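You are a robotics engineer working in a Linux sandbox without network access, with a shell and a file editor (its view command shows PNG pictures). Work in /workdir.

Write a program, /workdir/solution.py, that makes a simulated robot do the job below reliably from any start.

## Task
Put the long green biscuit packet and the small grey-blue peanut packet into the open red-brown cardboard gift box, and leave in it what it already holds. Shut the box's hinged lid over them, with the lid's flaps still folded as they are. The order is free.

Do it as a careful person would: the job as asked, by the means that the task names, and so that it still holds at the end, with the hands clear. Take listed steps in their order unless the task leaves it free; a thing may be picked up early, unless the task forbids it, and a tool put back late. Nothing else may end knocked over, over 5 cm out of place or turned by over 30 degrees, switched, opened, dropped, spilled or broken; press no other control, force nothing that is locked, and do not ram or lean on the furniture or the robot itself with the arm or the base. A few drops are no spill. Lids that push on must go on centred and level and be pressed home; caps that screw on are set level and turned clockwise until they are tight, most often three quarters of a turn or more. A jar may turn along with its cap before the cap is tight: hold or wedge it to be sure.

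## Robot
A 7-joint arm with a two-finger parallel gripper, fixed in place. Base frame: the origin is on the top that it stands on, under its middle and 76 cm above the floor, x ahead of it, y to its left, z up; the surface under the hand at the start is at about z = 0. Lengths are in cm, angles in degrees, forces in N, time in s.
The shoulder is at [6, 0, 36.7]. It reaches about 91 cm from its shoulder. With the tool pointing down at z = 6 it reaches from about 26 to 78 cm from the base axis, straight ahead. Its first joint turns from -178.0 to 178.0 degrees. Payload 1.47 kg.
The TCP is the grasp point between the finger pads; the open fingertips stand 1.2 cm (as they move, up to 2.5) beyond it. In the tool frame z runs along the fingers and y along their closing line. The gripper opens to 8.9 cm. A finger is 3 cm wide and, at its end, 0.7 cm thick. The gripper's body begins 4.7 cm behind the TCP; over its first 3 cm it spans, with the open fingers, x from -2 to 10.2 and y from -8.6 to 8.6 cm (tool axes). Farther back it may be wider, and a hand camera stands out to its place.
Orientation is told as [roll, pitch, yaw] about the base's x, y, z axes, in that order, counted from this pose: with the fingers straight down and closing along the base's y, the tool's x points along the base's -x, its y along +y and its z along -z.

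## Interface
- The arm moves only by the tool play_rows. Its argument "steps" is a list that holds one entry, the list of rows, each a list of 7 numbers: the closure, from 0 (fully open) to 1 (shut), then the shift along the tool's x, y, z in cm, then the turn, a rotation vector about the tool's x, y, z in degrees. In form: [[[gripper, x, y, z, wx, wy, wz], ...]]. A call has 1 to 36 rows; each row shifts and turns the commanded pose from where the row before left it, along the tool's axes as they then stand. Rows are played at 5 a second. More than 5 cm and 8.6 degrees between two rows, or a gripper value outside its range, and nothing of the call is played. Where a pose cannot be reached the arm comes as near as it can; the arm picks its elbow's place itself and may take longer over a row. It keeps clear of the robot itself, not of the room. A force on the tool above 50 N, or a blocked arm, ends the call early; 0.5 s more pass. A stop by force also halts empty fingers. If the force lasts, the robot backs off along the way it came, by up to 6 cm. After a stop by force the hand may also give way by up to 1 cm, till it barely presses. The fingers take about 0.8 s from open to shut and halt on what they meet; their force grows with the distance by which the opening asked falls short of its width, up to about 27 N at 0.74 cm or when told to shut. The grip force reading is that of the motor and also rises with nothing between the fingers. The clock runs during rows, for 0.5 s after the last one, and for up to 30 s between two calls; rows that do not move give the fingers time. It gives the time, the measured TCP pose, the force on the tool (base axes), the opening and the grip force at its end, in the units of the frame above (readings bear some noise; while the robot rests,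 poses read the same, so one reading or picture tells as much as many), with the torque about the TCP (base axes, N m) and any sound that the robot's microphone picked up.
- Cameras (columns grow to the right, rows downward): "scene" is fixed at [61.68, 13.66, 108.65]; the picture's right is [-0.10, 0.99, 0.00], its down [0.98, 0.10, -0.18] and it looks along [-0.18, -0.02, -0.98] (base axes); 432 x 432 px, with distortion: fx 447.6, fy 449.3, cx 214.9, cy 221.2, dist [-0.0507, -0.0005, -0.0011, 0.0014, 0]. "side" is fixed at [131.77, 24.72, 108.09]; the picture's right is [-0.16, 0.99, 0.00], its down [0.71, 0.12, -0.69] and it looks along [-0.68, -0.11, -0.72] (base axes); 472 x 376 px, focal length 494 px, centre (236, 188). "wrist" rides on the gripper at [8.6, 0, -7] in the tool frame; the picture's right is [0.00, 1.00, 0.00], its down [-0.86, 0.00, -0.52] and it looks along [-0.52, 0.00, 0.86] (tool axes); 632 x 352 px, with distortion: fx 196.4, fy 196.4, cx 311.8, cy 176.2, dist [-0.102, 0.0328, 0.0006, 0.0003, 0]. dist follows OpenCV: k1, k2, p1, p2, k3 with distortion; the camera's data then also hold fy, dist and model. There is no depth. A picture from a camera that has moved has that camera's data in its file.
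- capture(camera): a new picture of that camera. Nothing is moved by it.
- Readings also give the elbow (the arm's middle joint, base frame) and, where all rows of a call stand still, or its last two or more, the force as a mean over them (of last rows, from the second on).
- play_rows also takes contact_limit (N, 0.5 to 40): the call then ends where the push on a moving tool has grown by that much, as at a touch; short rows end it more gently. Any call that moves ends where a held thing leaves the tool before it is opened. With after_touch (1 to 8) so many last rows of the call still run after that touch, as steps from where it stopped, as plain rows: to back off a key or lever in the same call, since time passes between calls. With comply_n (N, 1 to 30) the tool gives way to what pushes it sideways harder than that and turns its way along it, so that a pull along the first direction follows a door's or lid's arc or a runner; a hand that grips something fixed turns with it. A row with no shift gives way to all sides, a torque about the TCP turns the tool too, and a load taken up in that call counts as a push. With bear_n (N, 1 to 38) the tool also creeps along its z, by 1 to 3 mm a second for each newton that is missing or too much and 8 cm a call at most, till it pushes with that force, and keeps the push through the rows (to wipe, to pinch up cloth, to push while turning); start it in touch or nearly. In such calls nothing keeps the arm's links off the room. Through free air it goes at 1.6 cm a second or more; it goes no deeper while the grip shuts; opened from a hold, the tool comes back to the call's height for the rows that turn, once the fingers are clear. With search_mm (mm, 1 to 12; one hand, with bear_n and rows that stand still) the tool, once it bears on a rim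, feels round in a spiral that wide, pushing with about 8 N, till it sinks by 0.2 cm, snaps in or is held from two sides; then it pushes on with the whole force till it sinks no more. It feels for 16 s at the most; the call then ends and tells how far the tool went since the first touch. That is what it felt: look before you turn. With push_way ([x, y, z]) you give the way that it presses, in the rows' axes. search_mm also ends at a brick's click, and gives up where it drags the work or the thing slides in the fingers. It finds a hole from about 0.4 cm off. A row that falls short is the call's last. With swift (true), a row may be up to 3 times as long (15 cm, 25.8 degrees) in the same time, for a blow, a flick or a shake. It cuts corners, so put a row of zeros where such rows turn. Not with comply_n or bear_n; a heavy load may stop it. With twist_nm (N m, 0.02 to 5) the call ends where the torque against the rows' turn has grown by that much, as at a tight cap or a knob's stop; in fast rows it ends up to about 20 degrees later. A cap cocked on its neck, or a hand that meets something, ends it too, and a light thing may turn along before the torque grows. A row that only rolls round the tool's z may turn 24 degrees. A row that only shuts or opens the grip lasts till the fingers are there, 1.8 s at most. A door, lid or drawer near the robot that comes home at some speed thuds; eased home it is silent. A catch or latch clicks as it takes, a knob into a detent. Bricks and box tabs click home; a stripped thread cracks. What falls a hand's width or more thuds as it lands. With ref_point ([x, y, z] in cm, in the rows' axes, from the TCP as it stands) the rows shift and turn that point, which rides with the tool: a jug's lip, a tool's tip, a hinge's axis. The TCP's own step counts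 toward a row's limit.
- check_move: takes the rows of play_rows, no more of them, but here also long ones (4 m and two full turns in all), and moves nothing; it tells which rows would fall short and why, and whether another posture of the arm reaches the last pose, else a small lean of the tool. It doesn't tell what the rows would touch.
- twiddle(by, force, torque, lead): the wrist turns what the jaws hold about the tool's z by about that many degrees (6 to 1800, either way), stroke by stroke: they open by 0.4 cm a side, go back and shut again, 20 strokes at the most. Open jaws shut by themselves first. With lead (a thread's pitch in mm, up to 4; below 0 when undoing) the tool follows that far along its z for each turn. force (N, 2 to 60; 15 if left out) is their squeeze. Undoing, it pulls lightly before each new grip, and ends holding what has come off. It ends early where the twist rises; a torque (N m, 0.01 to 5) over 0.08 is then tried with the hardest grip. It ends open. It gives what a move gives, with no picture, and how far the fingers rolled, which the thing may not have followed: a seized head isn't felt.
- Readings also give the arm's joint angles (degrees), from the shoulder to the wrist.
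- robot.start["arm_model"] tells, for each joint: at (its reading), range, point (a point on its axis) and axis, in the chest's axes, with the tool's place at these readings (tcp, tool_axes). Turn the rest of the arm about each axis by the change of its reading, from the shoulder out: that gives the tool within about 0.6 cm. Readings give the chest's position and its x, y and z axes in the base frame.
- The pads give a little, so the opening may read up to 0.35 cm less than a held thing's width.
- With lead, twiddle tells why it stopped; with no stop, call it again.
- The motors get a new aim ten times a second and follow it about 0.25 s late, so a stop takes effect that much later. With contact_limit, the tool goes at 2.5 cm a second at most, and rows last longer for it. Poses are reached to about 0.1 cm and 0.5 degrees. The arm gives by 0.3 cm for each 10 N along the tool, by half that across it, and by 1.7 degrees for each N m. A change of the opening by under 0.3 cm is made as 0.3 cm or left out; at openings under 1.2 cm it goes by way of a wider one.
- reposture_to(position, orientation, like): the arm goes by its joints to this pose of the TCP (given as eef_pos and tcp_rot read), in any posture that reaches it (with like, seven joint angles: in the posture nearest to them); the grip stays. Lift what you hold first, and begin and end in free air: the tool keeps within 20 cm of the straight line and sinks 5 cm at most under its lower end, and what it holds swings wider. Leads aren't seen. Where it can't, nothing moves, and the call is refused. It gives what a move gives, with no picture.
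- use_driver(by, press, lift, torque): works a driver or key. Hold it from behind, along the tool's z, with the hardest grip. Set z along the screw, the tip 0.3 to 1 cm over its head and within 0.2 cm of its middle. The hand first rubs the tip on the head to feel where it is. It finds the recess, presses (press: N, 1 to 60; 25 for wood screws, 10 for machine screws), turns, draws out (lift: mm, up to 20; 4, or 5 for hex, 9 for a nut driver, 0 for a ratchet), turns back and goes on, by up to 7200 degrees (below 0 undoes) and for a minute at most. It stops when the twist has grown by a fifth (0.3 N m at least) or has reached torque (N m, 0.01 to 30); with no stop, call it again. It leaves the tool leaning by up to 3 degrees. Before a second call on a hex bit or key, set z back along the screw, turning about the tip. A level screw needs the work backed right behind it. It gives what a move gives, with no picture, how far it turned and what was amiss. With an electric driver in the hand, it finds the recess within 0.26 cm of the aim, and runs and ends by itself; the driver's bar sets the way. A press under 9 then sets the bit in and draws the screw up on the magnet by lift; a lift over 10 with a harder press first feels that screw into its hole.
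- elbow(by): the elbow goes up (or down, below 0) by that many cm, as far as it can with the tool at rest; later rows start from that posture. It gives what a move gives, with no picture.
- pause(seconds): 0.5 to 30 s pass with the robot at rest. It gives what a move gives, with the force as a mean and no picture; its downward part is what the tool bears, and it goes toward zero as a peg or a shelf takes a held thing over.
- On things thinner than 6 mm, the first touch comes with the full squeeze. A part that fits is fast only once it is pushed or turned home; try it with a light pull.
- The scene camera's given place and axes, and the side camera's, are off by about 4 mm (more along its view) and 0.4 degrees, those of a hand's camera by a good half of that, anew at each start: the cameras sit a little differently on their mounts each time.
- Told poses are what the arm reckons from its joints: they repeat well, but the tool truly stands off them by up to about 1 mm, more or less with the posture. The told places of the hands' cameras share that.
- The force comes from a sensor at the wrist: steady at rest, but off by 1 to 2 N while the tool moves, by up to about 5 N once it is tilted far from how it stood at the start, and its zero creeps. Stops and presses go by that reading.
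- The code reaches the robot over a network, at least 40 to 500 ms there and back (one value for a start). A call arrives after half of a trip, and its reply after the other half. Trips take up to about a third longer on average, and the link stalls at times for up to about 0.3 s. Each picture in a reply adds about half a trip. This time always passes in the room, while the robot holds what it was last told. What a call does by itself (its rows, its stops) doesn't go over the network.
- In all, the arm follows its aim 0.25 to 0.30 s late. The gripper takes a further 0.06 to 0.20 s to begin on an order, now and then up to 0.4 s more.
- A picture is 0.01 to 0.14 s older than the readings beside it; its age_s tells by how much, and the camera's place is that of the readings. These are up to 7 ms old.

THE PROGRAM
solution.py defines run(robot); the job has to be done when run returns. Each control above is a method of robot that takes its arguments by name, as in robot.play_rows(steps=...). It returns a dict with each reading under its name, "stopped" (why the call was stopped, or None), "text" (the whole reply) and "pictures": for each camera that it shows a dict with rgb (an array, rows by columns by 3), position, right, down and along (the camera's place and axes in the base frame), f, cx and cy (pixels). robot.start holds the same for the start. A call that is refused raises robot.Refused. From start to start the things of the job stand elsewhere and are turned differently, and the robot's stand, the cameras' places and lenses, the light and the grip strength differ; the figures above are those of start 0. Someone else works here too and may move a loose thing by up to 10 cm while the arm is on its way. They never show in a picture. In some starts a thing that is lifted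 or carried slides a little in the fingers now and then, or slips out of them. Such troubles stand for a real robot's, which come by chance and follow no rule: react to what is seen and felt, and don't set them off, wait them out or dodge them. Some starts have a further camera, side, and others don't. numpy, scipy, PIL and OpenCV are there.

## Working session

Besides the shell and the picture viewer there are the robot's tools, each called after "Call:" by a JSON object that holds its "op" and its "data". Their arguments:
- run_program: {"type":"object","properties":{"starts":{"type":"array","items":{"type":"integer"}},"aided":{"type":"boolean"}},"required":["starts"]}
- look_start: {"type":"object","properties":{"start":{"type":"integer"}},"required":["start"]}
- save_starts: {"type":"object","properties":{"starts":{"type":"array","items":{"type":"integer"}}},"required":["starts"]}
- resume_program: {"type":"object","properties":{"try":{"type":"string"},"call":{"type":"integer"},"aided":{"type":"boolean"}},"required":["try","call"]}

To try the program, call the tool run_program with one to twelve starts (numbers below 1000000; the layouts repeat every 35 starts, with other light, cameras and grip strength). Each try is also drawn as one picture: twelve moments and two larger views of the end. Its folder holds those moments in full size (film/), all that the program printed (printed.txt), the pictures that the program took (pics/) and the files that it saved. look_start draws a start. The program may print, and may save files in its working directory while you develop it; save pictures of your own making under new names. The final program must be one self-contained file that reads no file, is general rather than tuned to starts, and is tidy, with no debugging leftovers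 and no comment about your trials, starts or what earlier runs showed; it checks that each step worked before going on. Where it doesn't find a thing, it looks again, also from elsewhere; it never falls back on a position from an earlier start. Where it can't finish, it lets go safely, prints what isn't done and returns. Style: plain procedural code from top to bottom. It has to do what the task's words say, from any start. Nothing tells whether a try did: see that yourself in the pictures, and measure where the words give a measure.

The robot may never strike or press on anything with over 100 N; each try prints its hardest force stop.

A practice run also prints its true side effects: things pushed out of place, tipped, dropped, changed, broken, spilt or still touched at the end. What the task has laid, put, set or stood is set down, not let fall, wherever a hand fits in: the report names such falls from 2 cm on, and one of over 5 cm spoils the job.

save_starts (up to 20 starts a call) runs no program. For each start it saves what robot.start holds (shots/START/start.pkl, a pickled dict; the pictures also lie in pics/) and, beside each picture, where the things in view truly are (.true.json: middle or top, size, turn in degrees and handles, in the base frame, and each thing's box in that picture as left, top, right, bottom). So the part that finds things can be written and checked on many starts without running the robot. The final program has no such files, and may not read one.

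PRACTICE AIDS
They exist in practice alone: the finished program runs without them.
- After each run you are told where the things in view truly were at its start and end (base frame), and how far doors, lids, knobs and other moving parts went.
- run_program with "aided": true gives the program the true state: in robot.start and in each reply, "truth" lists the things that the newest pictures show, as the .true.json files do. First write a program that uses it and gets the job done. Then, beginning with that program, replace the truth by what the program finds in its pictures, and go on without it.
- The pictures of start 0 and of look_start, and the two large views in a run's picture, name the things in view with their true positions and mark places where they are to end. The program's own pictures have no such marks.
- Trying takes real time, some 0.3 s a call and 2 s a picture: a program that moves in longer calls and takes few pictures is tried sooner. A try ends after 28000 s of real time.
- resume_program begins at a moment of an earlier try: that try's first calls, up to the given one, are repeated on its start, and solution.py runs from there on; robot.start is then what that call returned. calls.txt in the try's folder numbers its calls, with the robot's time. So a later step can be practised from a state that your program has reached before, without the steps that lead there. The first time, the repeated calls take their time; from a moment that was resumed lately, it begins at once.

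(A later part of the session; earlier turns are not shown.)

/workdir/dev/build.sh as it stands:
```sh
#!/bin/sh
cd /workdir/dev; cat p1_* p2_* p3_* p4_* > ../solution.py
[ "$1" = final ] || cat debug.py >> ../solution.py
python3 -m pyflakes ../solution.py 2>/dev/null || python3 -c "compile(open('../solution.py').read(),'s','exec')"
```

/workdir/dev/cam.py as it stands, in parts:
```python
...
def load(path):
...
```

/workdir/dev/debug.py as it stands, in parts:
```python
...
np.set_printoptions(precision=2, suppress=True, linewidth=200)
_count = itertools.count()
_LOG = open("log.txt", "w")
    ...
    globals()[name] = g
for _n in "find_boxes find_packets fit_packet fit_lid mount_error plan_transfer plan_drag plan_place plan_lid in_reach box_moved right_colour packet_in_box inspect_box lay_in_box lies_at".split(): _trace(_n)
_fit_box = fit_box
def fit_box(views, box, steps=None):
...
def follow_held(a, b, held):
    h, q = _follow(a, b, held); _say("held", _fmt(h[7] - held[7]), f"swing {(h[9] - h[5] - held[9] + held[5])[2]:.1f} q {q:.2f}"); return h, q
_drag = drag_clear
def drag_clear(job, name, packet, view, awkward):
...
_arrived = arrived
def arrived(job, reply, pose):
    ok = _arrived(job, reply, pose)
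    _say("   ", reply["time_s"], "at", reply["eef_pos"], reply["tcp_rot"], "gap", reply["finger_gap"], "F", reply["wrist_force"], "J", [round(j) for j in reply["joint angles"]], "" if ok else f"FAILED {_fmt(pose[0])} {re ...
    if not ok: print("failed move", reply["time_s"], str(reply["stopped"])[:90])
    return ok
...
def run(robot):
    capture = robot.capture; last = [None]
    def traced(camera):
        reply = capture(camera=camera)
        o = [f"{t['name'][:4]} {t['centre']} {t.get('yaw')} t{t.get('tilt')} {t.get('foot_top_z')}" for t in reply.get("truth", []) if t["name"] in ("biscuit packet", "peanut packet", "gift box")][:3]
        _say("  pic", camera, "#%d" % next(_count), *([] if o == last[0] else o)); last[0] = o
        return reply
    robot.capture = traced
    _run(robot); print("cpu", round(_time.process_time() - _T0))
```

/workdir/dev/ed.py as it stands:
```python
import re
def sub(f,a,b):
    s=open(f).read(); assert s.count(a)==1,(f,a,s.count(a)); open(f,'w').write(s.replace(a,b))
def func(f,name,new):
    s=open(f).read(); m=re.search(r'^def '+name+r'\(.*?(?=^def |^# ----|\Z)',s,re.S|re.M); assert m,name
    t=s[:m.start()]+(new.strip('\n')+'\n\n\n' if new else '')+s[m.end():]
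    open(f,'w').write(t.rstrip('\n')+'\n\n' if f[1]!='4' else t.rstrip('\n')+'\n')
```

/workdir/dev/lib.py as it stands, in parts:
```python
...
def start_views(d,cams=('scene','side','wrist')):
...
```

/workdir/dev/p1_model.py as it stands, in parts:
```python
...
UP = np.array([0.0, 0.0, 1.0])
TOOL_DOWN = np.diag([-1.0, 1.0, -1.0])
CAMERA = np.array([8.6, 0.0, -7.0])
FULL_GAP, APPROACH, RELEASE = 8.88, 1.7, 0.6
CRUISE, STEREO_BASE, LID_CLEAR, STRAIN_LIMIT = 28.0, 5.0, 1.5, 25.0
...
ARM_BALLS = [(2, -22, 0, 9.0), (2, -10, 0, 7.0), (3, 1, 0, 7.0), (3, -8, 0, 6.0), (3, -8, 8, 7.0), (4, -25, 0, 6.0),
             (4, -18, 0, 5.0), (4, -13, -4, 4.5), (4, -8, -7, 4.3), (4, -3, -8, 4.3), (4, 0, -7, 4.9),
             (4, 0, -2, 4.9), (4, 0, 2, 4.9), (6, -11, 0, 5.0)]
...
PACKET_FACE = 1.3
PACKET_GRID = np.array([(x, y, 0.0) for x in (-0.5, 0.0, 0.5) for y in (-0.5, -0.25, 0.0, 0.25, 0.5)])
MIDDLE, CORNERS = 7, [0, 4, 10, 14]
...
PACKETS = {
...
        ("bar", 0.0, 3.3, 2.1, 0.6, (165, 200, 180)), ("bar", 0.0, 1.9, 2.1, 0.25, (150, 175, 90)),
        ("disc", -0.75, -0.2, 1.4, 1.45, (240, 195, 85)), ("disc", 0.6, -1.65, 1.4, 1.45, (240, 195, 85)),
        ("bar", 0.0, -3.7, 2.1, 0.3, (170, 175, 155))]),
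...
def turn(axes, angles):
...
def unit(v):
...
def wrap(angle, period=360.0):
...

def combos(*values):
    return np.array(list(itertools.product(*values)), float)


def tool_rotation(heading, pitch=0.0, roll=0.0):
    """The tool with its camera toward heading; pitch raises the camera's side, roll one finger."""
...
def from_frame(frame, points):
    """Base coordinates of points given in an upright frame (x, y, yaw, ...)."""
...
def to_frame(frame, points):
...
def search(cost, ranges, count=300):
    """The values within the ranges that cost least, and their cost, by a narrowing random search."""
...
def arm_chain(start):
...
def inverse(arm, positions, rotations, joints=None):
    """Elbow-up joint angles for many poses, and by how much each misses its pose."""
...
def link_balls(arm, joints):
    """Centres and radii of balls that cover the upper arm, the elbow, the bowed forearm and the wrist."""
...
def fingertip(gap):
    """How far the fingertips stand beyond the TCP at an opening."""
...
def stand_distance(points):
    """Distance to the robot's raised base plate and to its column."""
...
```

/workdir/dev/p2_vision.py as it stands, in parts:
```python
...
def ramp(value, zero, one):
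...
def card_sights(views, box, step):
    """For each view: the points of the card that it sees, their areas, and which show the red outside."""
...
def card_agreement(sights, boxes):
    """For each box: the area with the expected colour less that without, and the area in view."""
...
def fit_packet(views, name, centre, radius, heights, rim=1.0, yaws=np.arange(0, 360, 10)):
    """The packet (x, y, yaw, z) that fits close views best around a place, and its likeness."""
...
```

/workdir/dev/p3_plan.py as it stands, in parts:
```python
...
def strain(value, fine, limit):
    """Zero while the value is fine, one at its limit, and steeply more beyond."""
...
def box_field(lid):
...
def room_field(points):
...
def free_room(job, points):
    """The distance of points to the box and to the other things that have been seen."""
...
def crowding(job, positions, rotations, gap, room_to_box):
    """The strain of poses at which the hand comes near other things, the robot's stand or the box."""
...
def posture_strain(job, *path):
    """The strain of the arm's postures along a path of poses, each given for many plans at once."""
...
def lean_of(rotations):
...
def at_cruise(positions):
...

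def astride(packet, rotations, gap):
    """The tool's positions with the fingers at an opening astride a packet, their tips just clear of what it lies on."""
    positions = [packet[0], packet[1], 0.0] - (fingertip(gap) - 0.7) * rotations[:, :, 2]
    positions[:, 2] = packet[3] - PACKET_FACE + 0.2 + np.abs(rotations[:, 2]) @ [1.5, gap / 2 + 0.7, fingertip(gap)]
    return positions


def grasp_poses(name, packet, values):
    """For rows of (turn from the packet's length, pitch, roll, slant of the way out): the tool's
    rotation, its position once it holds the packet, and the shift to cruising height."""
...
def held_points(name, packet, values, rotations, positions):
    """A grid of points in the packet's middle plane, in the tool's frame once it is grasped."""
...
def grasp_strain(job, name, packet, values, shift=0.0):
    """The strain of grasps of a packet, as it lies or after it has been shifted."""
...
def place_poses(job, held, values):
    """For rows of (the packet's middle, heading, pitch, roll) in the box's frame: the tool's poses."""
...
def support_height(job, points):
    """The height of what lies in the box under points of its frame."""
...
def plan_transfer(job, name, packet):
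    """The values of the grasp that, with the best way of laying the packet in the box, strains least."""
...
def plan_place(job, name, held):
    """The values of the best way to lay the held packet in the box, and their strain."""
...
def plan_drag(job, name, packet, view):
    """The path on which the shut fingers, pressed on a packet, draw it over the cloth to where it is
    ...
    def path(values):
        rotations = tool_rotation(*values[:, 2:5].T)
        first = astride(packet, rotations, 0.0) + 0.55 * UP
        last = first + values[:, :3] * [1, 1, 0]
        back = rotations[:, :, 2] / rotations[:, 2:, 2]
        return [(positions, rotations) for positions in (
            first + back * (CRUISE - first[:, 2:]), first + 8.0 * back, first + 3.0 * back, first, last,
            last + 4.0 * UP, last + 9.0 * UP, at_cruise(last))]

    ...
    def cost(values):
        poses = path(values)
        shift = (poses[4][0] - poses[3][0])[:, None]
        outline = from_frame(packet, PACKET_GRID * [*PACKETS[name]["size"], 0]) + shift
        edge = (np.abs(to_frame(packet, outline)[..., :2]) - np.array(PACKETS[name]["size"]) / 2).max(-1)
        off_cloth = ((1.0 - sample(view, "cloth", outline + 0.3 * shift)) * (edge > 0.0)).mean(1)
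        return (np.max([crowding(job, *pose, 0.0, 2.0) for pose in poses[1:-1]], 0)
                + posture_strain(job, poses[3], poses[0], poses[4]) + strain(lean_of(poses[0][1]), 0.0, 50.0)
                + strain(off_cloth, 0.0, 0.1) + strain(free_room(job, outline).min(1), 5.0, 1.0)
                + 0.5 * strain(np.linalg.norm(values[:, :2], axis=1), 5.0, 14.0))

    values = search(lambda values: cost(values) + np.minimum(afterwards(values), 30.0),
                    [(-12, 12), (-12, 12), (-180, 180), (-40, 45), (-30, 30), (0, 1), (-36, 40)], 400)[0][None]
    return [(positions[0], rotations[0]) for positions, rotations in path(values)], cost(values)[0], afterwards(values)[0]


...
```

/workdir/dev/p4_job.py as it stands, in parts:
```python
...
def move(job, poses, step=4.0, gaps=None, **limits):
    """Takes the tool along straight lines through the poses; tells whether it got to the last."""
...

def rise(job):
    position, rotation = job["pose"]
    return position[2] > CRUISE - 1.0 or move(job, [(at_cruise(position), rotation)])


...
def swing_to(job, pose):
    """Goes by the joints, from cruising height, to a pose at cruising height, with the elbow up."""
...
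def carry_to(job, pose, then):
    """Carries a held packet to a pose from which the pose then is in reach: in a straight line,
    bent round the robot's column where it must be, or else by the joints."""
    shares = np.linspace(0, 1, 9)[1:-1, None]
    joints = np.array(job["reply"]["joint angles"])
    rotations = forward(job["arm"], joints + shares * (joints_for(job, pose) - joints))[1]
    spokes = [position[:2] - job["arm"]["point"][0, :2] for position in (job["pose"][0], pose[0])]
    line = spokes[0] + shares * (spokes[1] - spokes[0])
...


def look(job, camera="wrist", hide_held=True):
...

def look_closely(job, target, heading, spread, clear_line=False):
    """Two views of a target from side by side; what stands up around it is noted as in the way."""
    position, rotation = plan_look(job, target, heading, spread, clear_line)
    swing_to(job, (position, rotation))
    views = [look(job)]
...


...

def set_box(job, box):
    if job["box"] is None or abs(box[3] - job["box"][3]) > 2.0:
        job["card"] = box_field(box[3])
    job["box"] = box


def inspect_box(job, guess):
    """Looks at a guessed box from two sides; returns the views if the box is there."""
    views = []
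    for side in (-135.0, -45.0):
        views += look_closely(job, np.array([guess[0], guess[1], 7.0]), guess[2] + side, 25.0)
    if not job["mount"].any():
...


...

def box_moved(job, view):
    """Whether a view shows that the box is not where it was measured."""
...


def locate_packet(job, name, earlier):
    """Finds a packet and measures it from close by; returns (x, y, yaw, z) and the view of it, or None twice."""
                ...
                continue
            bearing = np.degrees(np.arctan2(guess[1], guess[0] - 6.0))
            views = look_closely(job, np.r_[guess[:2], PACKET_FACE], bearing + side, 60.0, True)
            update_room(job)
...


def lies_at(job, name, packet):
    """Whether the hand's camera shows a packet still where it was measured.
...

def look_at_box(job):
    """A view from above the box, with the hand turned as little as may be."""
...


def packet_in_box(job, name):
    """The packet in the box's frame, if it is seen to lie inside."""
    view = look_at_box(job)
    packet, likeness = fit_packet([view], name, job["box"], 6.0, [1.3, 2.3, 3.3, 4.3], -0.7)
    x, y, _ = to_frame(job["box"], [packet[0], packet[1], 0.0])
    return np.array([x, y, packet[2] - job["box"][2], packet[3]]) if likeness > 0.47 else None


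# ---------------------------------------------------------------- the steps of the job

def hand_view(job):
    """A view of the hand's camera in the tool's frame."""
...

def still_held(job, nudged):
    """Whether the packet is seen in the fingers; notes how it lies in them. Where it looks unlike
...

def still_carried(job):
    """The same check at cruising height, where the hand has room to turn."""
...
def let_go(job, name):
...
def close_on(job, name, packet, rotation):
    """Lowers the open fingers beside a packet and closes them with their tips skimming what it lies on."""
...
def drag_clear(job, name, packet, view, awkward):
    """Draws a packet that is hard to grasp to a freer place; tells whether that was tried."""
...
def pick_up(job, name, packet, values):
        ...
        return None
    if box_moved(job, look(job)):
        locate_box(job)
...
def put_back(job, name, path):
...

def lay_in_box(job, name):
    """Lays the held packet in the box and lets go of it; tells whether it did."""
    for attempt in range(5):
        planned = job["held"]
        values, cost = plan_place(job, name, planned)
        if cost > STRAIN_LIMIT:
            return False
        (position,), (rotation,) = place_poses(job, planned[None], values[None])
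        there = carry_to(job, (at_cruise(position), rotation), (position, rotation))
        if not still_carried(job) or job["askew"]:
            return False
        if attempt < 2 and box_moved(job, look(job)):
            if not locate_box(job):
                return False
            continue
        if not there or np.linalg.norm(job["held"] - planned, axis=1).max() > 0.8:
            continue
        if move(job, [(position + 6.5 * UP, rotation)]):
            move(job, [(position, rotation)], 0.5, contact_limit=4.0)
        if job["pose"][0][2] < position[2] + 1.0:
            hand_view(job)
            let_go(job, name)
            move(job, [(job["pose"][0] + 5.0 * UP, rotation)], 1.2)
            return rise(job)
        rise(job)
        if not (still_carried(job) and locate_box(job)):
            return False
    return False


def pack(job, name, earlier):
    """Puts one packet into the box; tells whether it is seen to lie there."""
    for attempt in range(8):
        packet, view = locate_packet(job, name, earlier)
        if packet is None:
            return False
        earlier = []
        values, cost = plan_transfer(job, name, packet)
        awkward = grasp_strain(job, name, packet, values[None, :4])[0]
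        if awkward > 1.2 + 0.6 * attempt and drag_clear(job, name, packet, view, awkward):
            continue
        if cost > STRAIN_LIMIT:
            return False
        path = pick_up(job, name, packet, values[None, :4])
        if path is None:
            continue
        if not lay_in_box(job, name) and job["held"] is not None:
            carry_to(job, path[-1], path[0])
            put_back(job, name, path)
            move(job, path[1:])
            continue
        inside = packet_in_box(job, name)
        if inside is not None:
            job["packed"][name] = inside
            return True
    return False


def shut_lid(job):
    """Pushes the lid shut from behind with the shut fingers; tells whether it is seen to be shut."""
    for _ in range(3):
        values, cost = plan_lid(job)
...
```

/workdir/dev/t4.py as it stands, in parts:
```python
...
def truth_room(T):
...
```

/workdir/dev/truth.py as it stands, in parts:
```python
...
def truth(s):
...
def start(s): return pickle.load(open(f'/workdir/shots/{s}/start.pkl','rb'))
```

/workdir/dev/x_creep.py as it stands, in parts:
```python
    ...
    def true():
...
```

```bash
cd /workdir/dev
cat > /tmp/e.py <<'EOF'
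import sys,re; sys.path.insert(0,'/workdir/dev')
from ed import *
func('p3_plan.py','astride','''
def astride(packet, rotations, gap):
    """The tool's positions with the fingers at an opening astride a packet, their tips just clear of what it
    lies on. Pitched fingers hold by their lower corners, so these are brought toward the packet's middle."""
    positions = ([packet[0], packet[1], 0.0] - (fingertip(gap) - 0.7) * rotations[:, :, 2]
                 + 2.0 * rotations[:, 2, :1] * rotations[:, :, 0])
    positions[:, 2] = packet[3] - PACKET_FACE + 0.2 + np.abs(rotations[:, 2]) @ [1.5, gap / 2 + 0.7, fingertip(gap)]
    return positions
''')
func('p3_plan.py','plan_look','''
def plan_look(job, target, heading, spread, slant=0.0):
    """A pose at cruising height from which the hand's camera sees a target, heading about as given and
    looking back at about that slant. With a packet in the fingers, the target is kept to one side of it."""
    best_sight = unit(np.array([-0.4, 0.0 if job["held"] is None else 0.75, 1.0]))
    best_line = turn("yz", [slant, heading]) @ UP

    def poses(values):
        return at_cruise(values[:, :3]), tool_rotation(*values[:, 2:].T)

    def cost(values):
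        positions, rotations = poses(values)
        line = unit(positions + rotations @ CAMERA - target)
        sight = -(line[:, None] @ rotations)[:, 0]
        aside = np.degrees(np.arccos(np.c_[sight[:, 0], np.abs(sight[:, 1]), sight[:, 2]] @ best_sight))
        passed = target + np.arange(5.0, 21.0, 2.0)[:, None, None] * line / line[:, 2:]
        blocked = ramp(np.minimum(free_room(job, passed), stand_distance(passed)), 6.0, 0.0).max(0)
        sideways = STEREO_BASE * rotations[:, :, 1] * [1, 1, 0]
        return (strain(aside, 0.0, 30.0) + strain(np.degrees(np.arccos(line @ best_line)), 0.0, 40.0)
                + strain(lean_of(rotations), 0.0, 70.0) + 0.3 * ((values[:, 2] - heading) / spread) ** 2
                + strain(stand_distance(positions), 16.0, 10.0) + (0.0 if slant else 2.0 * blocked)
                + posture_strain(job, (positions, rotations), (positions + sideways, rotations)))

    ranges = [(target[0] - 32, target[0] + 32), (target[1] - 32, target[1] + 32),
              (heading - spread, heading + spread), (-25, 35), (-20, 20)]
    positions, rotations = poses(search(cost, ranges, 150)[0][None])
    return positions[0], rotations[0]
''')
sub('p1_model.py','''def combos(''','''def bearing_of(point):
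    """The direction of a point as seen from the robot's column."""
    return np.degrees(np.arctan2(point[1], point[0] - 6.0))


def combos(''')
sub('p4_job.py','''def look_closely(job, target, heading, spread, clear_line=False):''','''def look_closely(job, target, heading, spread, slant=0.0):''')
sub('p4_job.py','''plan_look(job, target, heading, spread, clear_line)''','''plan_look(job, target, heading, spread, slant)''')
sub('p4_job.py','''            bearing = np.degrees(np.arctan2(guess[1], guess[0] - 6.0))
            views = look_closely(job, np.r_[guess[:2], PACKET_FACE], bearing + side, 60.0, True)''','''            views = look_closely(job, np.r_[guess[:2], PACKET_FACE], bearing_of(guess) + side, 60.0)''')
sub('p4_job.py','''    for side in (-135.0, -45.0):
        views += look_closely(job, np.array([guess[0], guess[1], 7.0]), guess[2] + side, 25.0)''','''    for side in (-110.0, 110.0):
        views += look_closely(job, np.r_[guess[:2], 7.0], bearing_of(guess) + side, 30.0, 30.0)''')
func('p4_job.py','set_box','''
def set_box(job, box):
    change = np.full(4, np.inf) if job["box"] is None else np.abs(wrap(box - job["box"]))
    if change[3] > 1.0:
        job["card"] = box_field(box[3])
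    job.update(box=box, confirmed=(change < [0.6, 0.6, 3.0, 1.0]).all())
''')
func('p4_job.py','box_moved','''
def box_moved(job):
    """Whether the hand's camera shows that the box is not where it was measured.
    A place that has just been measured twice in a row is not doubted again."""
    if job.pop("confirmed", False):
        return False
    view = look(job)
    score, total = card_agreement(card_sights([view], job["box"], 0.35), job["box"][None])
    if total[0] < 25.0:
        return False
    box, fit = fit_box([view], job["box"])
    gain = (fit * max(total[0], 120.0) - score[0]) / total[0]
    far = np.linalg.norm(box[:2] - job["box"][:2]) > 0.8 or abs(box[2] - job["box"][2]) > 5.0
    return (far and gain > 0.12) or score[0] < 0.0
''')
s=open('p4_job.py').read().replace('box_moved(job, look(job))','box_moved(job)'); open('p4_job.py','w').write(s)
func('p4_job.py','packet_in_box','''
def packet_in_box(job, name):
    """The packet (x, y, yaw, z), if it is seen to lie inside the box from one of two sides."""
    for side in (0.0, 70.0):
        packet, likeness = fit_packet([look_at_box(job, side)], name, job["box"], 6.0, [1.3, 2.3, 3.3, 4.3], -0.7)
        if likeness > 0.5:
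            under = to_frame(job["box"], from_frame(packet, PACKET_GRID * [*PACKETS[name]["size"], 0]))
            return np.r_[packet[:3], PACKET_FACE + np.percentile(support_height(job, under), 60)]
    return None
''')
func('p4_job.py','look_at_box','''
def look_at_box(job, side=0.0):
    """A view from above the box, with the hand turned by about side from its present heading."""
    heading = np.degrees(np.arctan2(job["pose"][1][1, 0], job["pose"][1][0, 0]))
    heading += np.copysign(side, job["reply"]["joint angles"][6])
    swing_to(job, plan_look(job, np.r_[job["box"][:2], 3.0], heading, 60.0))
    return look(job)
''')
func('p4_job.py','still_carried','')
func('p4_job.py','still_held','''
def still_held(job, most_slide):
    """Whether the packet is seen in the fingers, slid by no more than that; notes how it lies in them."""
    view = hand_view(job)
    held, match = follow_held(job["last view"], view, job["held"])
    if match < 0.55 or np.linalg.norm(held[MIDDLE] - job["held"][MIDDLE]) > most_slide:
        return False
    job.update({"held": held, "last view": view})
    return True
''')
func('p4_job.py','pick_up','''
def pick_up(job, name, packet, values, from_box):
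    """Grasps a packet and lifts it to cruising height; returns the poses by which it came up, or None."""
    (rotation,), (position,), (way,) = grasp_poses(name, packet, values)
    path = [(position + share * way, rotation) for share in (0.0, 0.2, 0.33, 1.0)]
    if not swing_to(job, path[3]):
        return None
    if np.linalg.norm(packet[:2] - job["box"][:2]) < 32.0 and box_moved(job):
        locate_box(job)
        return None
    there = move(job, path[1:2], gaps=[PACKETS[name]["size"][0] + APPROACH])
    if there and (from_box or lies_at(job, name, packet)) and close_on(job, name, packet, rotation):
        job["last view"] = hand_view(job)
        job["held"] = held_points(name, packet, values, rotation[None], job["pose"][0][None])[0]
        if move(job, path[2:3], 1.5) and still_held(job, 1.1):
            move(job, path[3:], 3.0)
            return path
        put_back(job, name, path[:2])
    move(job, path[1:])
    return None
''')
func('p4_job.py','lay_in_box','''
def lay_in_box(job, name):
    """Lays the held packet in the box and lets go of it; tells whether it did."""
    def slid():
        return np.linalg.norm(job["held"] - planned, axis=1).max() > 1.0

    for _ in range(6):
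        planned = job["held"]
        values, cost = plan_place(job, name, planned)
        if cost > STRAIN_LIMIT:
            return False
        (position,), (rotation,) = place_poses(job, planned[None], values[None])
        there = carry_to(job, (at_cruise(position), rotation), (position, rotation))
        if not still_held(job, 3.0):
            return False
        if box_moved(job):
            if not locate_box(job):
                return False
        elif there and not slid() and move(job, [(position + 4.0 * UP, rotation)], 2.5):
            if not still_held(job, 2.0):
                return False
            if not slid():
                move(job, [(position, rotation)], 0.5, contact_limit=4.0)
            if job["pose"][0][2] < position[2] + 1.0:
                let_go(job, name)
                move(job, [(job["pose"][0] + 5.0 * UP, rotation)], 1.2)
                return True
    return False
''')
sub('p4_job.py','''    shares = np.linspace(0, 1, 9)[1:-1, None]
''','''    rise(job)
    shares = np.linspace(0, 1, 9)[1:-1, None]
''')
func('p4_job.py','pack','''
def pack(job, name, earlier):
    """Puts one packet into the box; tells whether it is seen to lie there.
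    One that has slipped out of the fingers into the box is taken up again and laid down, if it can be."""
    inside = None
    for attempt in range(8):
        packet, view = locate_packet(job, name, earlier) if inside is None else (inside, None)
        if packet is None:
            break
        earlier = []
        values, cost = plan_transfer(job, name, packet)
        awkward = grasp_strain(job, name, packet, values[None, :4])[0]
        if inside is None and awkward > 1.2 + 0.5 * attempt and drag_clear(job, name, packet, view, awkward):
            continue
        if cost > STRAIN_LIMIT:
            break
        path = pick_up(job, name, packet, values[None, :4], inside is not None)
        laid = path is not None and lay_in_box(job, name)
        if path is not None and not laid:
            carry_to(job, path[-1], path[0])
            put_back(job, name, path)
            move(job, path[1:])
        if path is not None or inside is not None:
            inside = packet_in_box(job, name)
        if laid and inside is not None:
            break
    if inside is not None:
        x, y, _ = to_frame(job["box"], [inside[0], inside[1], 0.0])
        job["packed"][name] = np.array([x, y, inside[2] - job["box"][2], inside[3]])
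    return inside is not None
''')
sub('debug.py','''        o = [f"{t''','''        for t in reply.get("truth", []):
            c = t.get("centre") or t.get("middle")
            if c and "packet" not in t["name"] and "box " not in t["name"] and _names.count(t["name"]) < 2:
                if t["name"] in _seen and np.linalg.norm(np.subtract(c, _seen[t["name"]])) > 1.0: print("MOVED", t["name"], _seen[t["name"]], c, _clock[0])
                _seen[t["name"]] = c
        o = [f"{t''')
sub('debug.py','''    capture = robot.capture; last = [None]''','''    capture = robot.capture; last = [None]; _seen = {}; _names = [n for n in ("",)]''')
sub('debug.py','''    ok = _arrived(job, reply, pose)''','''    ok = _arrived(job, reply, pose); _clock[0] = reply["time_s"]''')
sub('debug.py','''_count = ''','''_clock = [0]
_count = ''')
sub('debug.py','''    if not ok: print("failed move", reply["time_s"], str(reply["stopped"])[:90])''','''    if not ok and not (job["gap"] == 0 and len(job["packed"]) == 2): print("failed move", reply["time_s"], str(reply["stopped"])[:70])''')
sub('debug.py','''_drag = drag_clear''','''_still = still_held
def still_held(job, most):
    r = _still(job, most)
    if not r: print("not held", _clock[0])
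    return r
_locate_box = locate_box
def locate_box(job):
    if job["box"] is not None: print("box again", _clock[0])
    return _locate_box(job)
_drag = drag_clear''')
sub('debug.py','fit_lid mount_error','fit_lid fit_box_and_lid mount_error')
EOF
python3 /tmp/e.py; ./build.sh; python3 -c "
import json,collections
T=json.load(open('../shots/3/pics/000_scene.true.json'))['things']; print(collections.Counter(t['name'] for t in T).most_common(4), T[0])"
export OMP_NUM_THREADS=1 OPENBLAS_NUM_THREADS=1; (python3 t9.py 1 3 4 7 14 16 17 19 20 > /tmp/a.txt &  python3 t9.py 21 23 24 26 27 28 29 30 > /tmp/b.txt; wait); cat /tmp/a.txt /tmp/b.txt | sort -n
```

```text
[('biscuit packet', 1), ('gift box', 1), ('peanut packet', 1), ('box lid', 1)] {'name': 'biscuit packet', 'centre': [44.8, -50.5, 1.0], 'size': [5.6, 11.2, 2.0], 'yaw': 43.0, 'tilt': 0, 'foot_top_z': [0.0, 2.0], 'box': [161, 176, 194, 216]}
1  b 1.9 g1.0 (6 -17 3) t3 | p 2.2 g0.7 (1 -16 0) t3 |
3  b 3.5 g0.6 (-2 17 0) t17 | p 5.1 g2.9 (-13 22 1) DRAG[ 6. -6.] lean 24 c0.3 a0.4  p 3.2 g0.6 (3 -13 0) t20 |
4  b 1.2 g0.0 (-1 2 1) t14 | p 1.8 g0.4 (1 -9 0) t5 |
7  b 21.0 g19.9 (7 31 -6) DRAG[-2. -9.] lean 32 c3.9 a1.0  b 1.6 g0.8 (0 -11 2) t5 | p 1.9 g0.4 (-1 -7 0) t6 |
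14  b 2.9 g1.9 (-3 -24 -3) DRAG[-6. -4.] lean 21 c0.3 a0.1  b 1.1 g0.1 (0 7 1) t8 | p 1.8 g0.3 (-1 -1 0) t2 |
16  b 1.9 g0.9 (1 -21 0) t10 | p 1.6 g0.1 (-1 -7 -0) t9 |
17  b 6.6 g5.3 (-15 30 2) DRAG[-7. -0.] lean 29 c0.4 a0.3  b 1.3 g0.5 (-2 -8 1) t5 | p 2.0 g0.4 (1 -2 1) t6 |
19  b 0.7 g0.1 (-1 -6 1) t3 | p 5.2 g3.7 (-14 -21 -6) DRAG[ 1. -7.] lean 22 c0.2 a0.3  p 1.7 g0.4 (-1 -3 0) t3 |
20  b 1.0 g0.0 (-2 4 -0) t5 | p 19.1 g17.5 (1 -9 0) DRAG[ 3. -8.] lean 24 c0.3 a0.4  p 2.0 g0.4 (-2 -4 -1) t5 |
21  b 58.4 g57.1 (8 40 -3) DRAG[-12.   3.] lean 46 c20.5 a1.6  b 2.5 g1.6 (0 -24 1) t2 | p 2.0 g0.5 (-1 -8 1) t3 |
23  b 9.9 g8.6 (15 34 -6) DRAG[-11.   2.] lean 21 c0.6 a0.1  b 1.3 g0.1 (1 -2 -2) t16 | p 2.2 g0.4 (-0 -8 -1) t11 |
24  b 1.5 g0.7 (1 -13 -1) t1 | p 5.5 g4.0 (-15 -12 -2) DRAG[2. 5.] lean 19 c0.2 a0.3  p 1.8 g0.4 (-0 -11 -0) t2 |
26  b 11.6 g9.7 (8 37 -3) DRAG[-10.  -1.] lean 30 c0.8 a0.2  b 2.3 g0.3 (-0 -12 0) t15 | p 2.6 g0.3 (-0 -4 1) t17 |
27  b 2.3 g1.0 (-2 26 -0) t23 | p 2.9 g1.4 (8 -12 2) DRAG[ 5. -1.] lean 15 c0.1 a0.3  p 1.8 g0.3 (0 1 -0) t4 |
28  b 14.5 g13.1 (-3 29 5) DRAG[-10.   8.] lean 41 c1.7 a0.4  b 1.1 g0.4 (0 8 2) t9 | p 2.9 g1.4 (9 -11 1) DRAG[3. 1.] lean 26 c0.3 a0.4  p 1.9 g0.5 (-1 -9 -0) t3 |
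29  b 1.1 g0.1 (-1 -7 0) t10 | p 7.5 g5.2 (5 27 -1) DRAG[-2. 12.] lean 11 c2.9 a18.4 NO t11 |
30  b 0.7 g0.0 (-0 -2 1) t1 | p 3.5 g2.1 (-7 -19 -2) DRAG[ 4. -7.] lean 28 c0.6 a0.4  p 1.9 g0.4 (0 2 0) t6 |
```

```bash
cd /workdir/dev; cat > /tmp/e.py <<'EOF'
import sys,re; sys.path.insert(0,'/workdir/dev')
from ed import *
sub('p3_plan.py','''        first = astride(packet, rotations, 0.0) + 0.55 * UP
''','''        first = astride(packet, rotations, 0.0) + 0.55 * UP + np.outer(values[:, 7], length)
''')
sub('p3_plan.py','''                + 0.5 * strain(np.linalg.norm(values[:, :2], axis=1), 5.0, 14.0))

''','''                + 0.5 * strain(np.linalg.norm(values[:, :2], axis=1), 5.0, 14.0) + 10.0 * values[:, 7] ** 2)

    length = turn("z", packet[2])[:, 1] * PACKETS[name]["size"][1]
''')
sub('p3_plan.py','''(-40, 45), (-30, 30), (0, 1), (-36, 40)], 400)''','''(-45, 45), (-40, 40), (0, 1), (-36, 40), (-0.28, 0.28)], 500)''')
EOF
python3 /tmp/e.py; export OMP_NUM_THREADS=1 OPENBLAS_NUM_THREADS=1; (python3 t9.py 7 28 > /tmp/a.txt &  python3 t9.py 21 29 > /tmp/b.txt; wait); cat /tmp/a.txt /tmp/b.txt | sort -n
cat > t16.py <<'EOF'
from lib import *
exec(open('t4.py').read().split('card=box_field')[0].split('import time')[1])
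s=21;box,P,T=truth(s); job=dict(arm=arm_chain(start(s)),box=box,card=box_field(100.),room=room_field(truth_room(T)),packed={},held=None)
V=start_views(start(s),('scene','side')); name='biscuit packet'; pk=np.array([*P['biscuit'][:2],P['biscuit'][3],1.3])
view=dict(V[0],cloth=np.maximum(V[0]['cloth'],1-V[0]['valid']))
path,dc,after=plan_drag(job,name,pk,view); J=None
for p,R in path[3:5]:
    J,miss=inverse(job['arm'],p[None],R[None],J); L,r=link_balls(job['arm'],J)
    print(p,Rotation.from_matrix(R@TOOL_DOWN).as_euler('ZYX',degrees=True),J.round(),miss,'\n',(free_room(job,L)-r).round(1),(L[0,:,2]-r).round(0),crowding(job,p[None],R[None],0.,2.))
EOF
python3 t16.py
```

```text
7  b 21.0 g19.9 (7 31 -6) DRAG[-2. -9.] lean 29 c1.7 a1.0  b 1.6 g0.8 (-1 -10 2) t3 | p 1.9 g0.4 (-1 -5 0) t6 |
21  b 58.4 g57.1 (8 40 -3) DRAG[-12.   3.] lean 47 c2.6 a1.7  b 2.3 g1.5 (-2 -24 1) t9 | p 1.9 g0.4 (0 -6 -0) t5 |
28  b 14.5 g13.1 (-3 29 5) DRAG[-10.   7.] lean 37 c1.4 a0.5  b 1.1 g0.4 (3 9 1) t9 | p 2.8 g1.4 (8 -11 1) DRAG[9. 4.] lean 26 c0.4 a0.5  p 1.8 g0.5 (1 -5 -0) t5 |
29  b 1.1 g0.1 (-1 -7 0) t10 | p 7.5 g5.2 (5 27 -1) DRAG[-3. 12.] lean 49 c2.8 a18.0 NO t11 |
[62.97 55.75  3.55] [-125.02   30.81   37.66] [[ 62.  88. -30.  40. -24.  33.  40.]] [0.02] 
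 [[27.6 28.  17.8 17.6  9.5 11.4  8.2  6.5  4.6  4.1  3.2  3.5  5.1  7.5]] [28. 30. 26. 31. 26. 27. 25. 25. 25. 23. 20. 16. 14. 16.] [0.]
[50.97 58.51  3.55] [-125.02   30.81   37.66] [[ 80.  76. -33.  66. -28.  30.  54.]] [0.02] 
 [[27.8 33.1 25.6 23.9 15.6 19.2 15.2 12.8 11.5  9.9  9.1  8.5  9.2 12.5]] [29. 34. 32. 38. 31. 32. 28. 28. 27. 25. 21. 18. 15. 16.] [0.]
```

```bash
cd /workdir && cat dev/build.sh && wc -l dev/p*.py dev/debug.py && cat dev/p1_model.py
```

```text
#!/bin/sh
cd /workdir/dev; cat p1_* p2_* p3_* p4_* > ../solution.py
[ "$1" = final ] || cat debug.py >> ../solution.py
python3 -m pyflakes ../solution.py 2>/dev/null || python3 -c "compile(open('../solution.py').read(),'s','exec')"
  270 dev/p1_model.py
  299 dev/p2_vision.py
  262 dev/p3_plan.py
  412 dev/p4_job.py
    4 dev/pics.py
   68 dev/debug.py
 1315 total
"""Packs a biscuit packet and a peanut packet into a gift box and shuts its lid.

Lengths are in cm and angles in degrees. A pose of the tool is (position, rotation matrix).
The box's frame has x along its length, y toward the hinge and z up; a box is (x, y, yaw, lid),
where lid is the angle by which the lid stands open.
"""
import itertools

import cv2
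import numpy as np
from scipy import ndimage, optimize
from scipy.spatial.transform import Rotation

UP = np.array([0.0, 0.0, 1.0])
TOOL_DOWN = np.diag([-1.0, 1.0, -1.0])
CAMERA = np.array([8.6, 0.0, -7.0])
FULL_GAP, APPROACH, RELEASE = 8.88, 1.7, 0.6
CRUISE, STEREO_BASE, LID_CLEAR, STRAIN_LIMIT = 28.0, 5.0, 1.5, 25.0
JOINT_LOW = np.array([-165.0, -110.0, -165.0, 34.0, -165.0, -88.0, -168.0])
JOINT_HIGH = np.array([165.0, 112.0, 165.0, 171.0, 165.0, 170.0, 168.0])
# Balls that cover the arm: a joint, the way from it along its axis and along the next joint's, and the radius.
ARM_BALLS = [(2, -22, 0, 9.0), (2, -10, 0, 7.0), (3, 1, 0, 7.0), (3, -8, 0, 6.0), (3, -8, 8, 7.0), (4, -25, 0, 6.0),
             (4, -18, 0, 5.0), (4, -13, -4, 4.5), (4, -8, -7, 4.3), (4, -3, -8, 4.3), (4, 0, -7, 4.9),
             (4, 0, -2, 4.9), (4, 0, 2, 4.9), (6, -11, 0, 5.0)]

BOX_X, BOX_Y, BOX_TOP = 9.0, 6.85, 6.3
LID_LENGTH, LID_OPEN = 13.5, 100.0
PAPER_EDGE, PAPER_TOP, WAFER_EDGE, WAFER_TOP = 0.6, 1.7, -3.9, 3.2
PACKET_FACE = 1.3
PACKET_GRID = np.array([(x, y, 0.0) for x in (-0.5, 0.0, 0.5) for y in (-0.5, -0.25, 0.0, 0.25, 0.5)])
MIDDLE, CORNERS = 7, [0, 4, 10, 14]
PLACE_HEADINGS = (-90.0, 90.0, 0.0, 180.0)
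CLOTH = (4.3, -0.14, 0.2)

# size: width and length; hold: the opening that carries it without crushing it;
# redness: the most red over green (as a logarithm) that its ground shows; print: (shape, x, y, half width, half height, colour) in the packet's frame.
PACKETS = {
    "biscuit packet": dict(size=(5.6, 11.2), hold=3.2, redness=-0.2, ground=(56, 128, 96), print=[
        ("bar", 0.0, 3.3, 2.1, 0.6, (165, 200, 180)), ("bar", 0.0, 1.9, 2.1, 0.25, (150, 175, 90)),
        ("disc", -0.75, -0.2, 1.4, 1.45, (240, 195, 85)), ("disc", 0.6, -1.65, 1.4, 1.45, (240, 195, 85)),
        ("bar", 0.0, -3.7, 2.1, 0.3, (170, 175, 155))]),
    "peanut packet": dict(size=(6.6, 9.2), hold=3.4, redness=0.07, ground=(112, 128, 152), print=[
        ("disc", 0.0, 1.05, 2.35, 2.45, (240, 228, 200)), ("bar", 0.0, -2.55, 3.1, 0.95, (210, 192, 160)),
        ("disc", -0.65, 0.7, 0.95, 0.9, (220, 172, 100)), ("disc", 0.65, 1.55, 0.95, 0.9, (220, 172, 100))]),
}


# ---------------------------------------------------------------- geometry

def turn(axes, angles):
    return Rotation.from_euler(axes, angles, degrees=True).as_matrix()


def unit(v):
    return v / np.linalg.norm(v, axis=-1, keepdims=True)


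def wrap(angle, period=360.0):
    return (angle + period / 2) % period - period / 2


def bearing_of(point):
    """The direction of a point as seen from the robot's column."""
    return np.degrees(np.arctan2(point[1], point[0] - 6.0))


def combos(*values):
    return np.array(list(itertools.product(*values)), float)


def tool_rotation(heading, pitch=0.0, roll=0.0):
    """The tool with its camera toward heading; pitch raises the camera's side, roll one finger."""
    angles = np.stack(np.broadcast_arrays(heading + 180.0, pitch, roll), -1)
    return turn("ZYX", angles) @ TOOL_DOWN


def from_frame(frame, points):
    """Base coordinates of points given in an upright frame (x, y, yaw, ...)."""
    return np.asarray(points, float) @ turn("z", frame[2]).T + [frame[0], frame[1], 0.0]


def to_frame(frame, points):
    return (np.asarray(points, float) - [frame[0], frame[1], 0.0]) @ turn("z", frame[2])


def block_points(low, high, step):
    return combos(*[np.linspace(a, b, int((b - a) / step) + 2) for a, b in zip(low, high)])


def search(cost, ranges, count=300):
    """The values within the ranges that cost least, and their cost, by a narrowing random search."""
    random, (low, high) = np.random.default_rng(0), np.array(ranges, float).T
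    values = random.uniform(low, high, (2 * count, len(low)))
    for spread in 0.2 * 0.72 ** np.arange(13):
        costs = cost(values)
        best = values[np.argsort(costs)[:count // 15]]
        parents, a, b = best[random.integers(len(best), size=(3, count))]
        noise = spread * (high - low) * random.normal(size=parents.shape) * (random.random(parents.shape) < 0.4)
        values = np.clip(np.vstack([best, parents + 0.5 * (a - b) + noise]), low, high)
    return best[0], costs.min()


def distance_field(points, low, high, step):
    low = np.array(low, float)
    free = np.ones(((high - low) / step).astype(int) + 1, bool)
    cells = np.rint((points - low) / step).astype(int)
    free[tuple(cells[((cells >= 0) & (cells < free.shape)).all(1)].T)] = False
    return (ndimage.distance_transform_edt(free) * step).astype(np.float32), low, step


def distance_at(field, points):
    grid, low, step = field
    cells = ((points - low) / step).astype(np.float32)
    inside = np.clip(cells, 0, np.float32(grid.shape) - 1)
    beyond = np.einsum("...k,...k", cells - inside, cells - inside) * step ** 2
    return np.sqrt(grid[tuple(np.moveaxis((inside + 0.5).astype(np.int32), -1, 0))] ** 2 + beyond)


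# ---------------------------------------------------------------- the arm and the hand

def arm_chain(start):
    model, chest = start["arm_model"], np.array(start["chest position"], float)
    return dict(at=np.array(model["at"]), point=np.array(model["point"]) + chest,
                axis=unit(np.array(model["axis"], float)), tcp=np.array(model["tcp"]) + chest,
                tool=Rotation.from_matrix(np.array(model["tool_axes"]).T).as_matrix())


def forward(arm, joints):
    """Tool positions and rotations, joint points and joint axes for rows of joint angles."""
    rot, shift = np.tile(np.eye(3), (len(joints), 1, 1)), np.zeros((len(joints), 3))
    points, axes = [], []
    for point, axis, angle in zip(arm["point"], arm["axis"], np.radians(joints - arm["at"]).T):
        points.append(rot @ point + shift)
        axes.append(rot @ axis)
        cross, angle = np.cross(np.eye(3), axis), angle[:, None, None]
        rot = rot @ (np.eye(3) + np.sin(angle) * cross + (1 - np.cos(angle)) * (cross @ cross))
        shift = points[-1] - rot @ point
    return rot @ arm["tcp"] + shift, rot @ arm["tool"], np.stack(points, 1), np.stack(axes, 1)


def inverse(arm, positions, rotations, joints=None):
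    """Elbow-up joint angles for many poses, and by how much each misses its pose."""
    if joints is None:
        wrist = positions - 24.7 * rotations[:, :, 2] - arm["point"][0]
        bearing = np.degrees(np.arctan2(wrist[:, 1], wrist[:, 0]))
        camera = np.degrees(np.arctan2(-rotations[:, 0, 1], rotations[:, 1, 1])) + 180.0
        reach = np.clip((np.hypot(wrist[:, 0], wrist[:, 1]) - 25.0) / 45.0, 0, 1)
        zero = np.zeros(len(wrist))
        joints = np.stack([bearing, 60 * reach - 5, zero, 160 - 100 * reach, zero, 25 + 35 * reach,
                           wrap(bearing - camera)], 1)
    joints = np.clip(joints, JOINT_LOW, JOINT_HIGH)
    miss, busy = np.full(len(joints), 9.0), np.arange(len(joints))
    for _ in range(30):
        tcp, rot, points, axes = forward(arm, joints[busy])
        twist = Rotation.from_matrix(rotations[busy] @ rot.transpose(0, 2, 1)).as_rotvec()
        error = np.hstack([positions[busy] - tcp, 25.0 * twist])
        miss[busy] = np.linalg.norm(error, axis=1)
        jacobian = np.concatenate([np.cross(axes, tcp[:, None] - points), 25.0 * axes], 2)
        room = np.minimum(joints[busy] - JOINT_LOW, JOINT_HIGH - joints[busy])
        ease = np.clip(room / 15.0, 0.03, 1.0)[:, :, None] * jacobian
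        pull = np.linalg.solve(jacobian.transpose(0, 2, 1) @ ease + 2.0 * np.eye(6), error[:, :, None])
        step = np.degrees(ease @ pull)[:, :, 0]
        step /= np.maximum(1.0, np.abs(step).max(1, keepdims=True) / 20.0)
        joints[busy] = np.clip(joints[busy] + step, JOINT_LOW, JOINT_HIGH)
        busy = busy[miss[busy] > 0.05]
        if not len(busy):
            break
    return joints, miss


def link_balls(arm, joints):
    """Centres and radii of balls that cover the upper arm, the elbow, the bowed forearm and the wrist."""
    points, axes = forward(arm, joints)[2:]
    centres = [points[:, k] + along * axes[:, k] + across * axes[:, (k + 1) % 7] for k, along, across, _ in ARM_BALLS]
    return np.stack(centres, 1), np.array(ARM_BALLS)[:, 3]


def finger_swing(gap):
    return np.arcsin((gap / 2 - 0.9) / 5.5)


def fingertip(gap):
    """How far the fingertips stand beyond the TCP at an opening."""
    return 5.5 * np.cos(finger_swing(gap)) - 2.98


def hand_balls(gap):
    """Centres (tool frame) and radii of balls that cover the hand at an opening."""
    swing, tip, side = finger_swing(gap), fingertip(gap), gap / 2
    pivot = np.array([side + 2.6, tip - 6.1])
    knuckle = np.array([3.5, -9.1]) + 5.35 * np.array([np.sin(swing + 0.41), np.cos(swing + 0.41)])
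    half = [(x, side + radius, tip - back, radius) for x in (-1.1, 0.0, 1.1)
            for back, radius in ((0.38, 0.38), (1.2, 0.45), (2.1, 0.55), (3.0, 0.55), (3.8, 0.6))]
    half += [(x, pivot[0] - d, pivot[1] + d, 0.68) for x in (-0.8, 0.8) for d in (0.0, 0.75, 1.5)]
    half += [(0.0, *(pivot + share * (knuckle - pivot)), 0.6) for share in (0.5, 1.0)]
    half += [(0.0, *(knuckle + share * ([3.5, -9.1] - knuckle)), 0.7) for share in (0.25, 0.5)]
    half += [(x, y, -5.7, 1.1) for x in (-1.2, 1.2) for y in (1.2, 3.8)]
    half += [(0.0, 2.6, -7.3, 2.6), (0.0, 2.1, -10.2, 3.0), (0.0, 1.2, -13.0, 3.5), (0.0, 1.3, -16.3, 4.1)]
    balls = half + [(x, -y, z, radius) for x, y, z, radius in half]
    balls += [(9.1, 0, -7.5, 1.9), (7.0, 0, -9.2, 0.9), (5.2, 0, -10.4, 0.9), (-4.0, 0, -8.8, 2.0),
              (-4.0, 0, -10.3, 2.0), (0, 0, -20.5, 4.5), (0, 0, -25.0, 5.0)]
    balls = np.array(balls)
    return balls[:, :3], balls[:, 3]


def placed(points, positions, rotations):
    """Points of the tool frame at many poses: an array of poses by points by 3."""
    return points @ rotations.transpose(0, 2, 1) + positions[:, None]


def stand_distance(points):
    """Distance to the robot's raised base plate and to its column."""
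    plate = np.maximum(np.abs(points - [0.6, 4.3, 5.0]) - [13.8, 17.4, 5.0], 0)
    column = np.hypot(np.hypot(points[..., 0] - 6.0, points[..., 1]), np.maximum(points[..., 2] - 38.0, 0)) - 7.5
    return np.minimum(np.linalg.norm(plate, axis=-1), column)


# ---------------------------------------------------------------- the box

def lid_axes(lid):
    """The direction from the hinge to the lid's free edge and the lid's outward normal."""
    angle = np.radians(lid)
    return np.array([0.0, -np.cos(angle), np.sin(angle)]), np.array([0.0, np.sin(angle), np.cos(angle)])


def box_panels(lid):
    """The card's panels in the box's frame, as four corners each, counterclockwise from outside."""
    x, y, top = BOX_X, BOX_Y, BOX_TOP
    along, out = lid_axes(lid)

    def on_lid(corners):
        return [[a, y, top] + b * along - depth * out for a, b, depth in corners]

    wing = [(12.0, 0.0), (9.0, 4.3), (4.5, 4.6), (0.8, 0.0)]
    end = LID_LENGTH
    return np.array([
        [(-x, -y, 0), (x, -y, 0), (x, -y, top), (-x, -y, top)],
        [(x, y, 0), (-x, y, 0), (-x, y, top), (x, y, top)],
        [(-x, y, 0), (-x, -y, 0), (-x, -y, top), (-x, y, top)],
        [(x, -y, 0), (x, y, 0), (x - 0.1, y, top), (x - 0.1, -y, top)],
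        [(x + 0.1, -y, 0), (x + 0.1, y, 0), (x + 0.75, y, top), (x + 0.75, -y, top)],
        on_lid([(-8.8, end, 0), (8.8, end, 0), (8.8, 0, 0), (-8.8, 0, 0)]),
        on_lid([(-8.4, end - 0.5, 2.4), (8.4, end - 0.5, 2.4), (8.8, end, 0), (-8.8, end, 0)]),
        on_lid([(8.7, b, depth) for b, depth in wing]),
        on_lid([(-8.7, b, depth) for b, depth in wing[::-1]])], float)


def panel_points(panels, step):
    """Points spread over panels, with their outward normals scaled to the area each stands for."""
    points, areas = [], []
    for a, b, c, d in panels:
        counts = [int(np.ceil(max(np.linalg.norm(e), np.linalg.norm(f)) / step))
                  for e, f in ((b - a, c - d), (d - a, c - b))]
        u, v = combos(*[(np.arange(n) + 0.5) / n for n in counts]).T[:, :, None]
        points.append((1 - v) * (a + u * (b - a)) + v * (d + u * (c - d)))
        areas.append(np.cross((1 - v) * (b - a) + v * (c - d), (1 - u) * (d - a) + u * (c - b)) / len(u))
    return np.vstack(points), np.vstack(areas)


def hidden_by(panels, points, eye):
    """Which points have a panel between them and the eye."""
    hidden, sight = np.zeros(len(points), bool), eye - points
    for panel in panels:
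        normal = np.cross(panel[2] - panel[0], panel[3] - panel[1])
        share = (panel[0] - points) @ normal / (sight @ normal + 1e-9)
        meet = points + share[:, None] * sight
        inward = np.cross(normal, np.roll(panel, -1, 0) - panel)
        hidden |= (share > 1e-3) & (share < 1) & (meet @ inward.T > (panel * inward).sum(1)).all(1)
    return hidden
```

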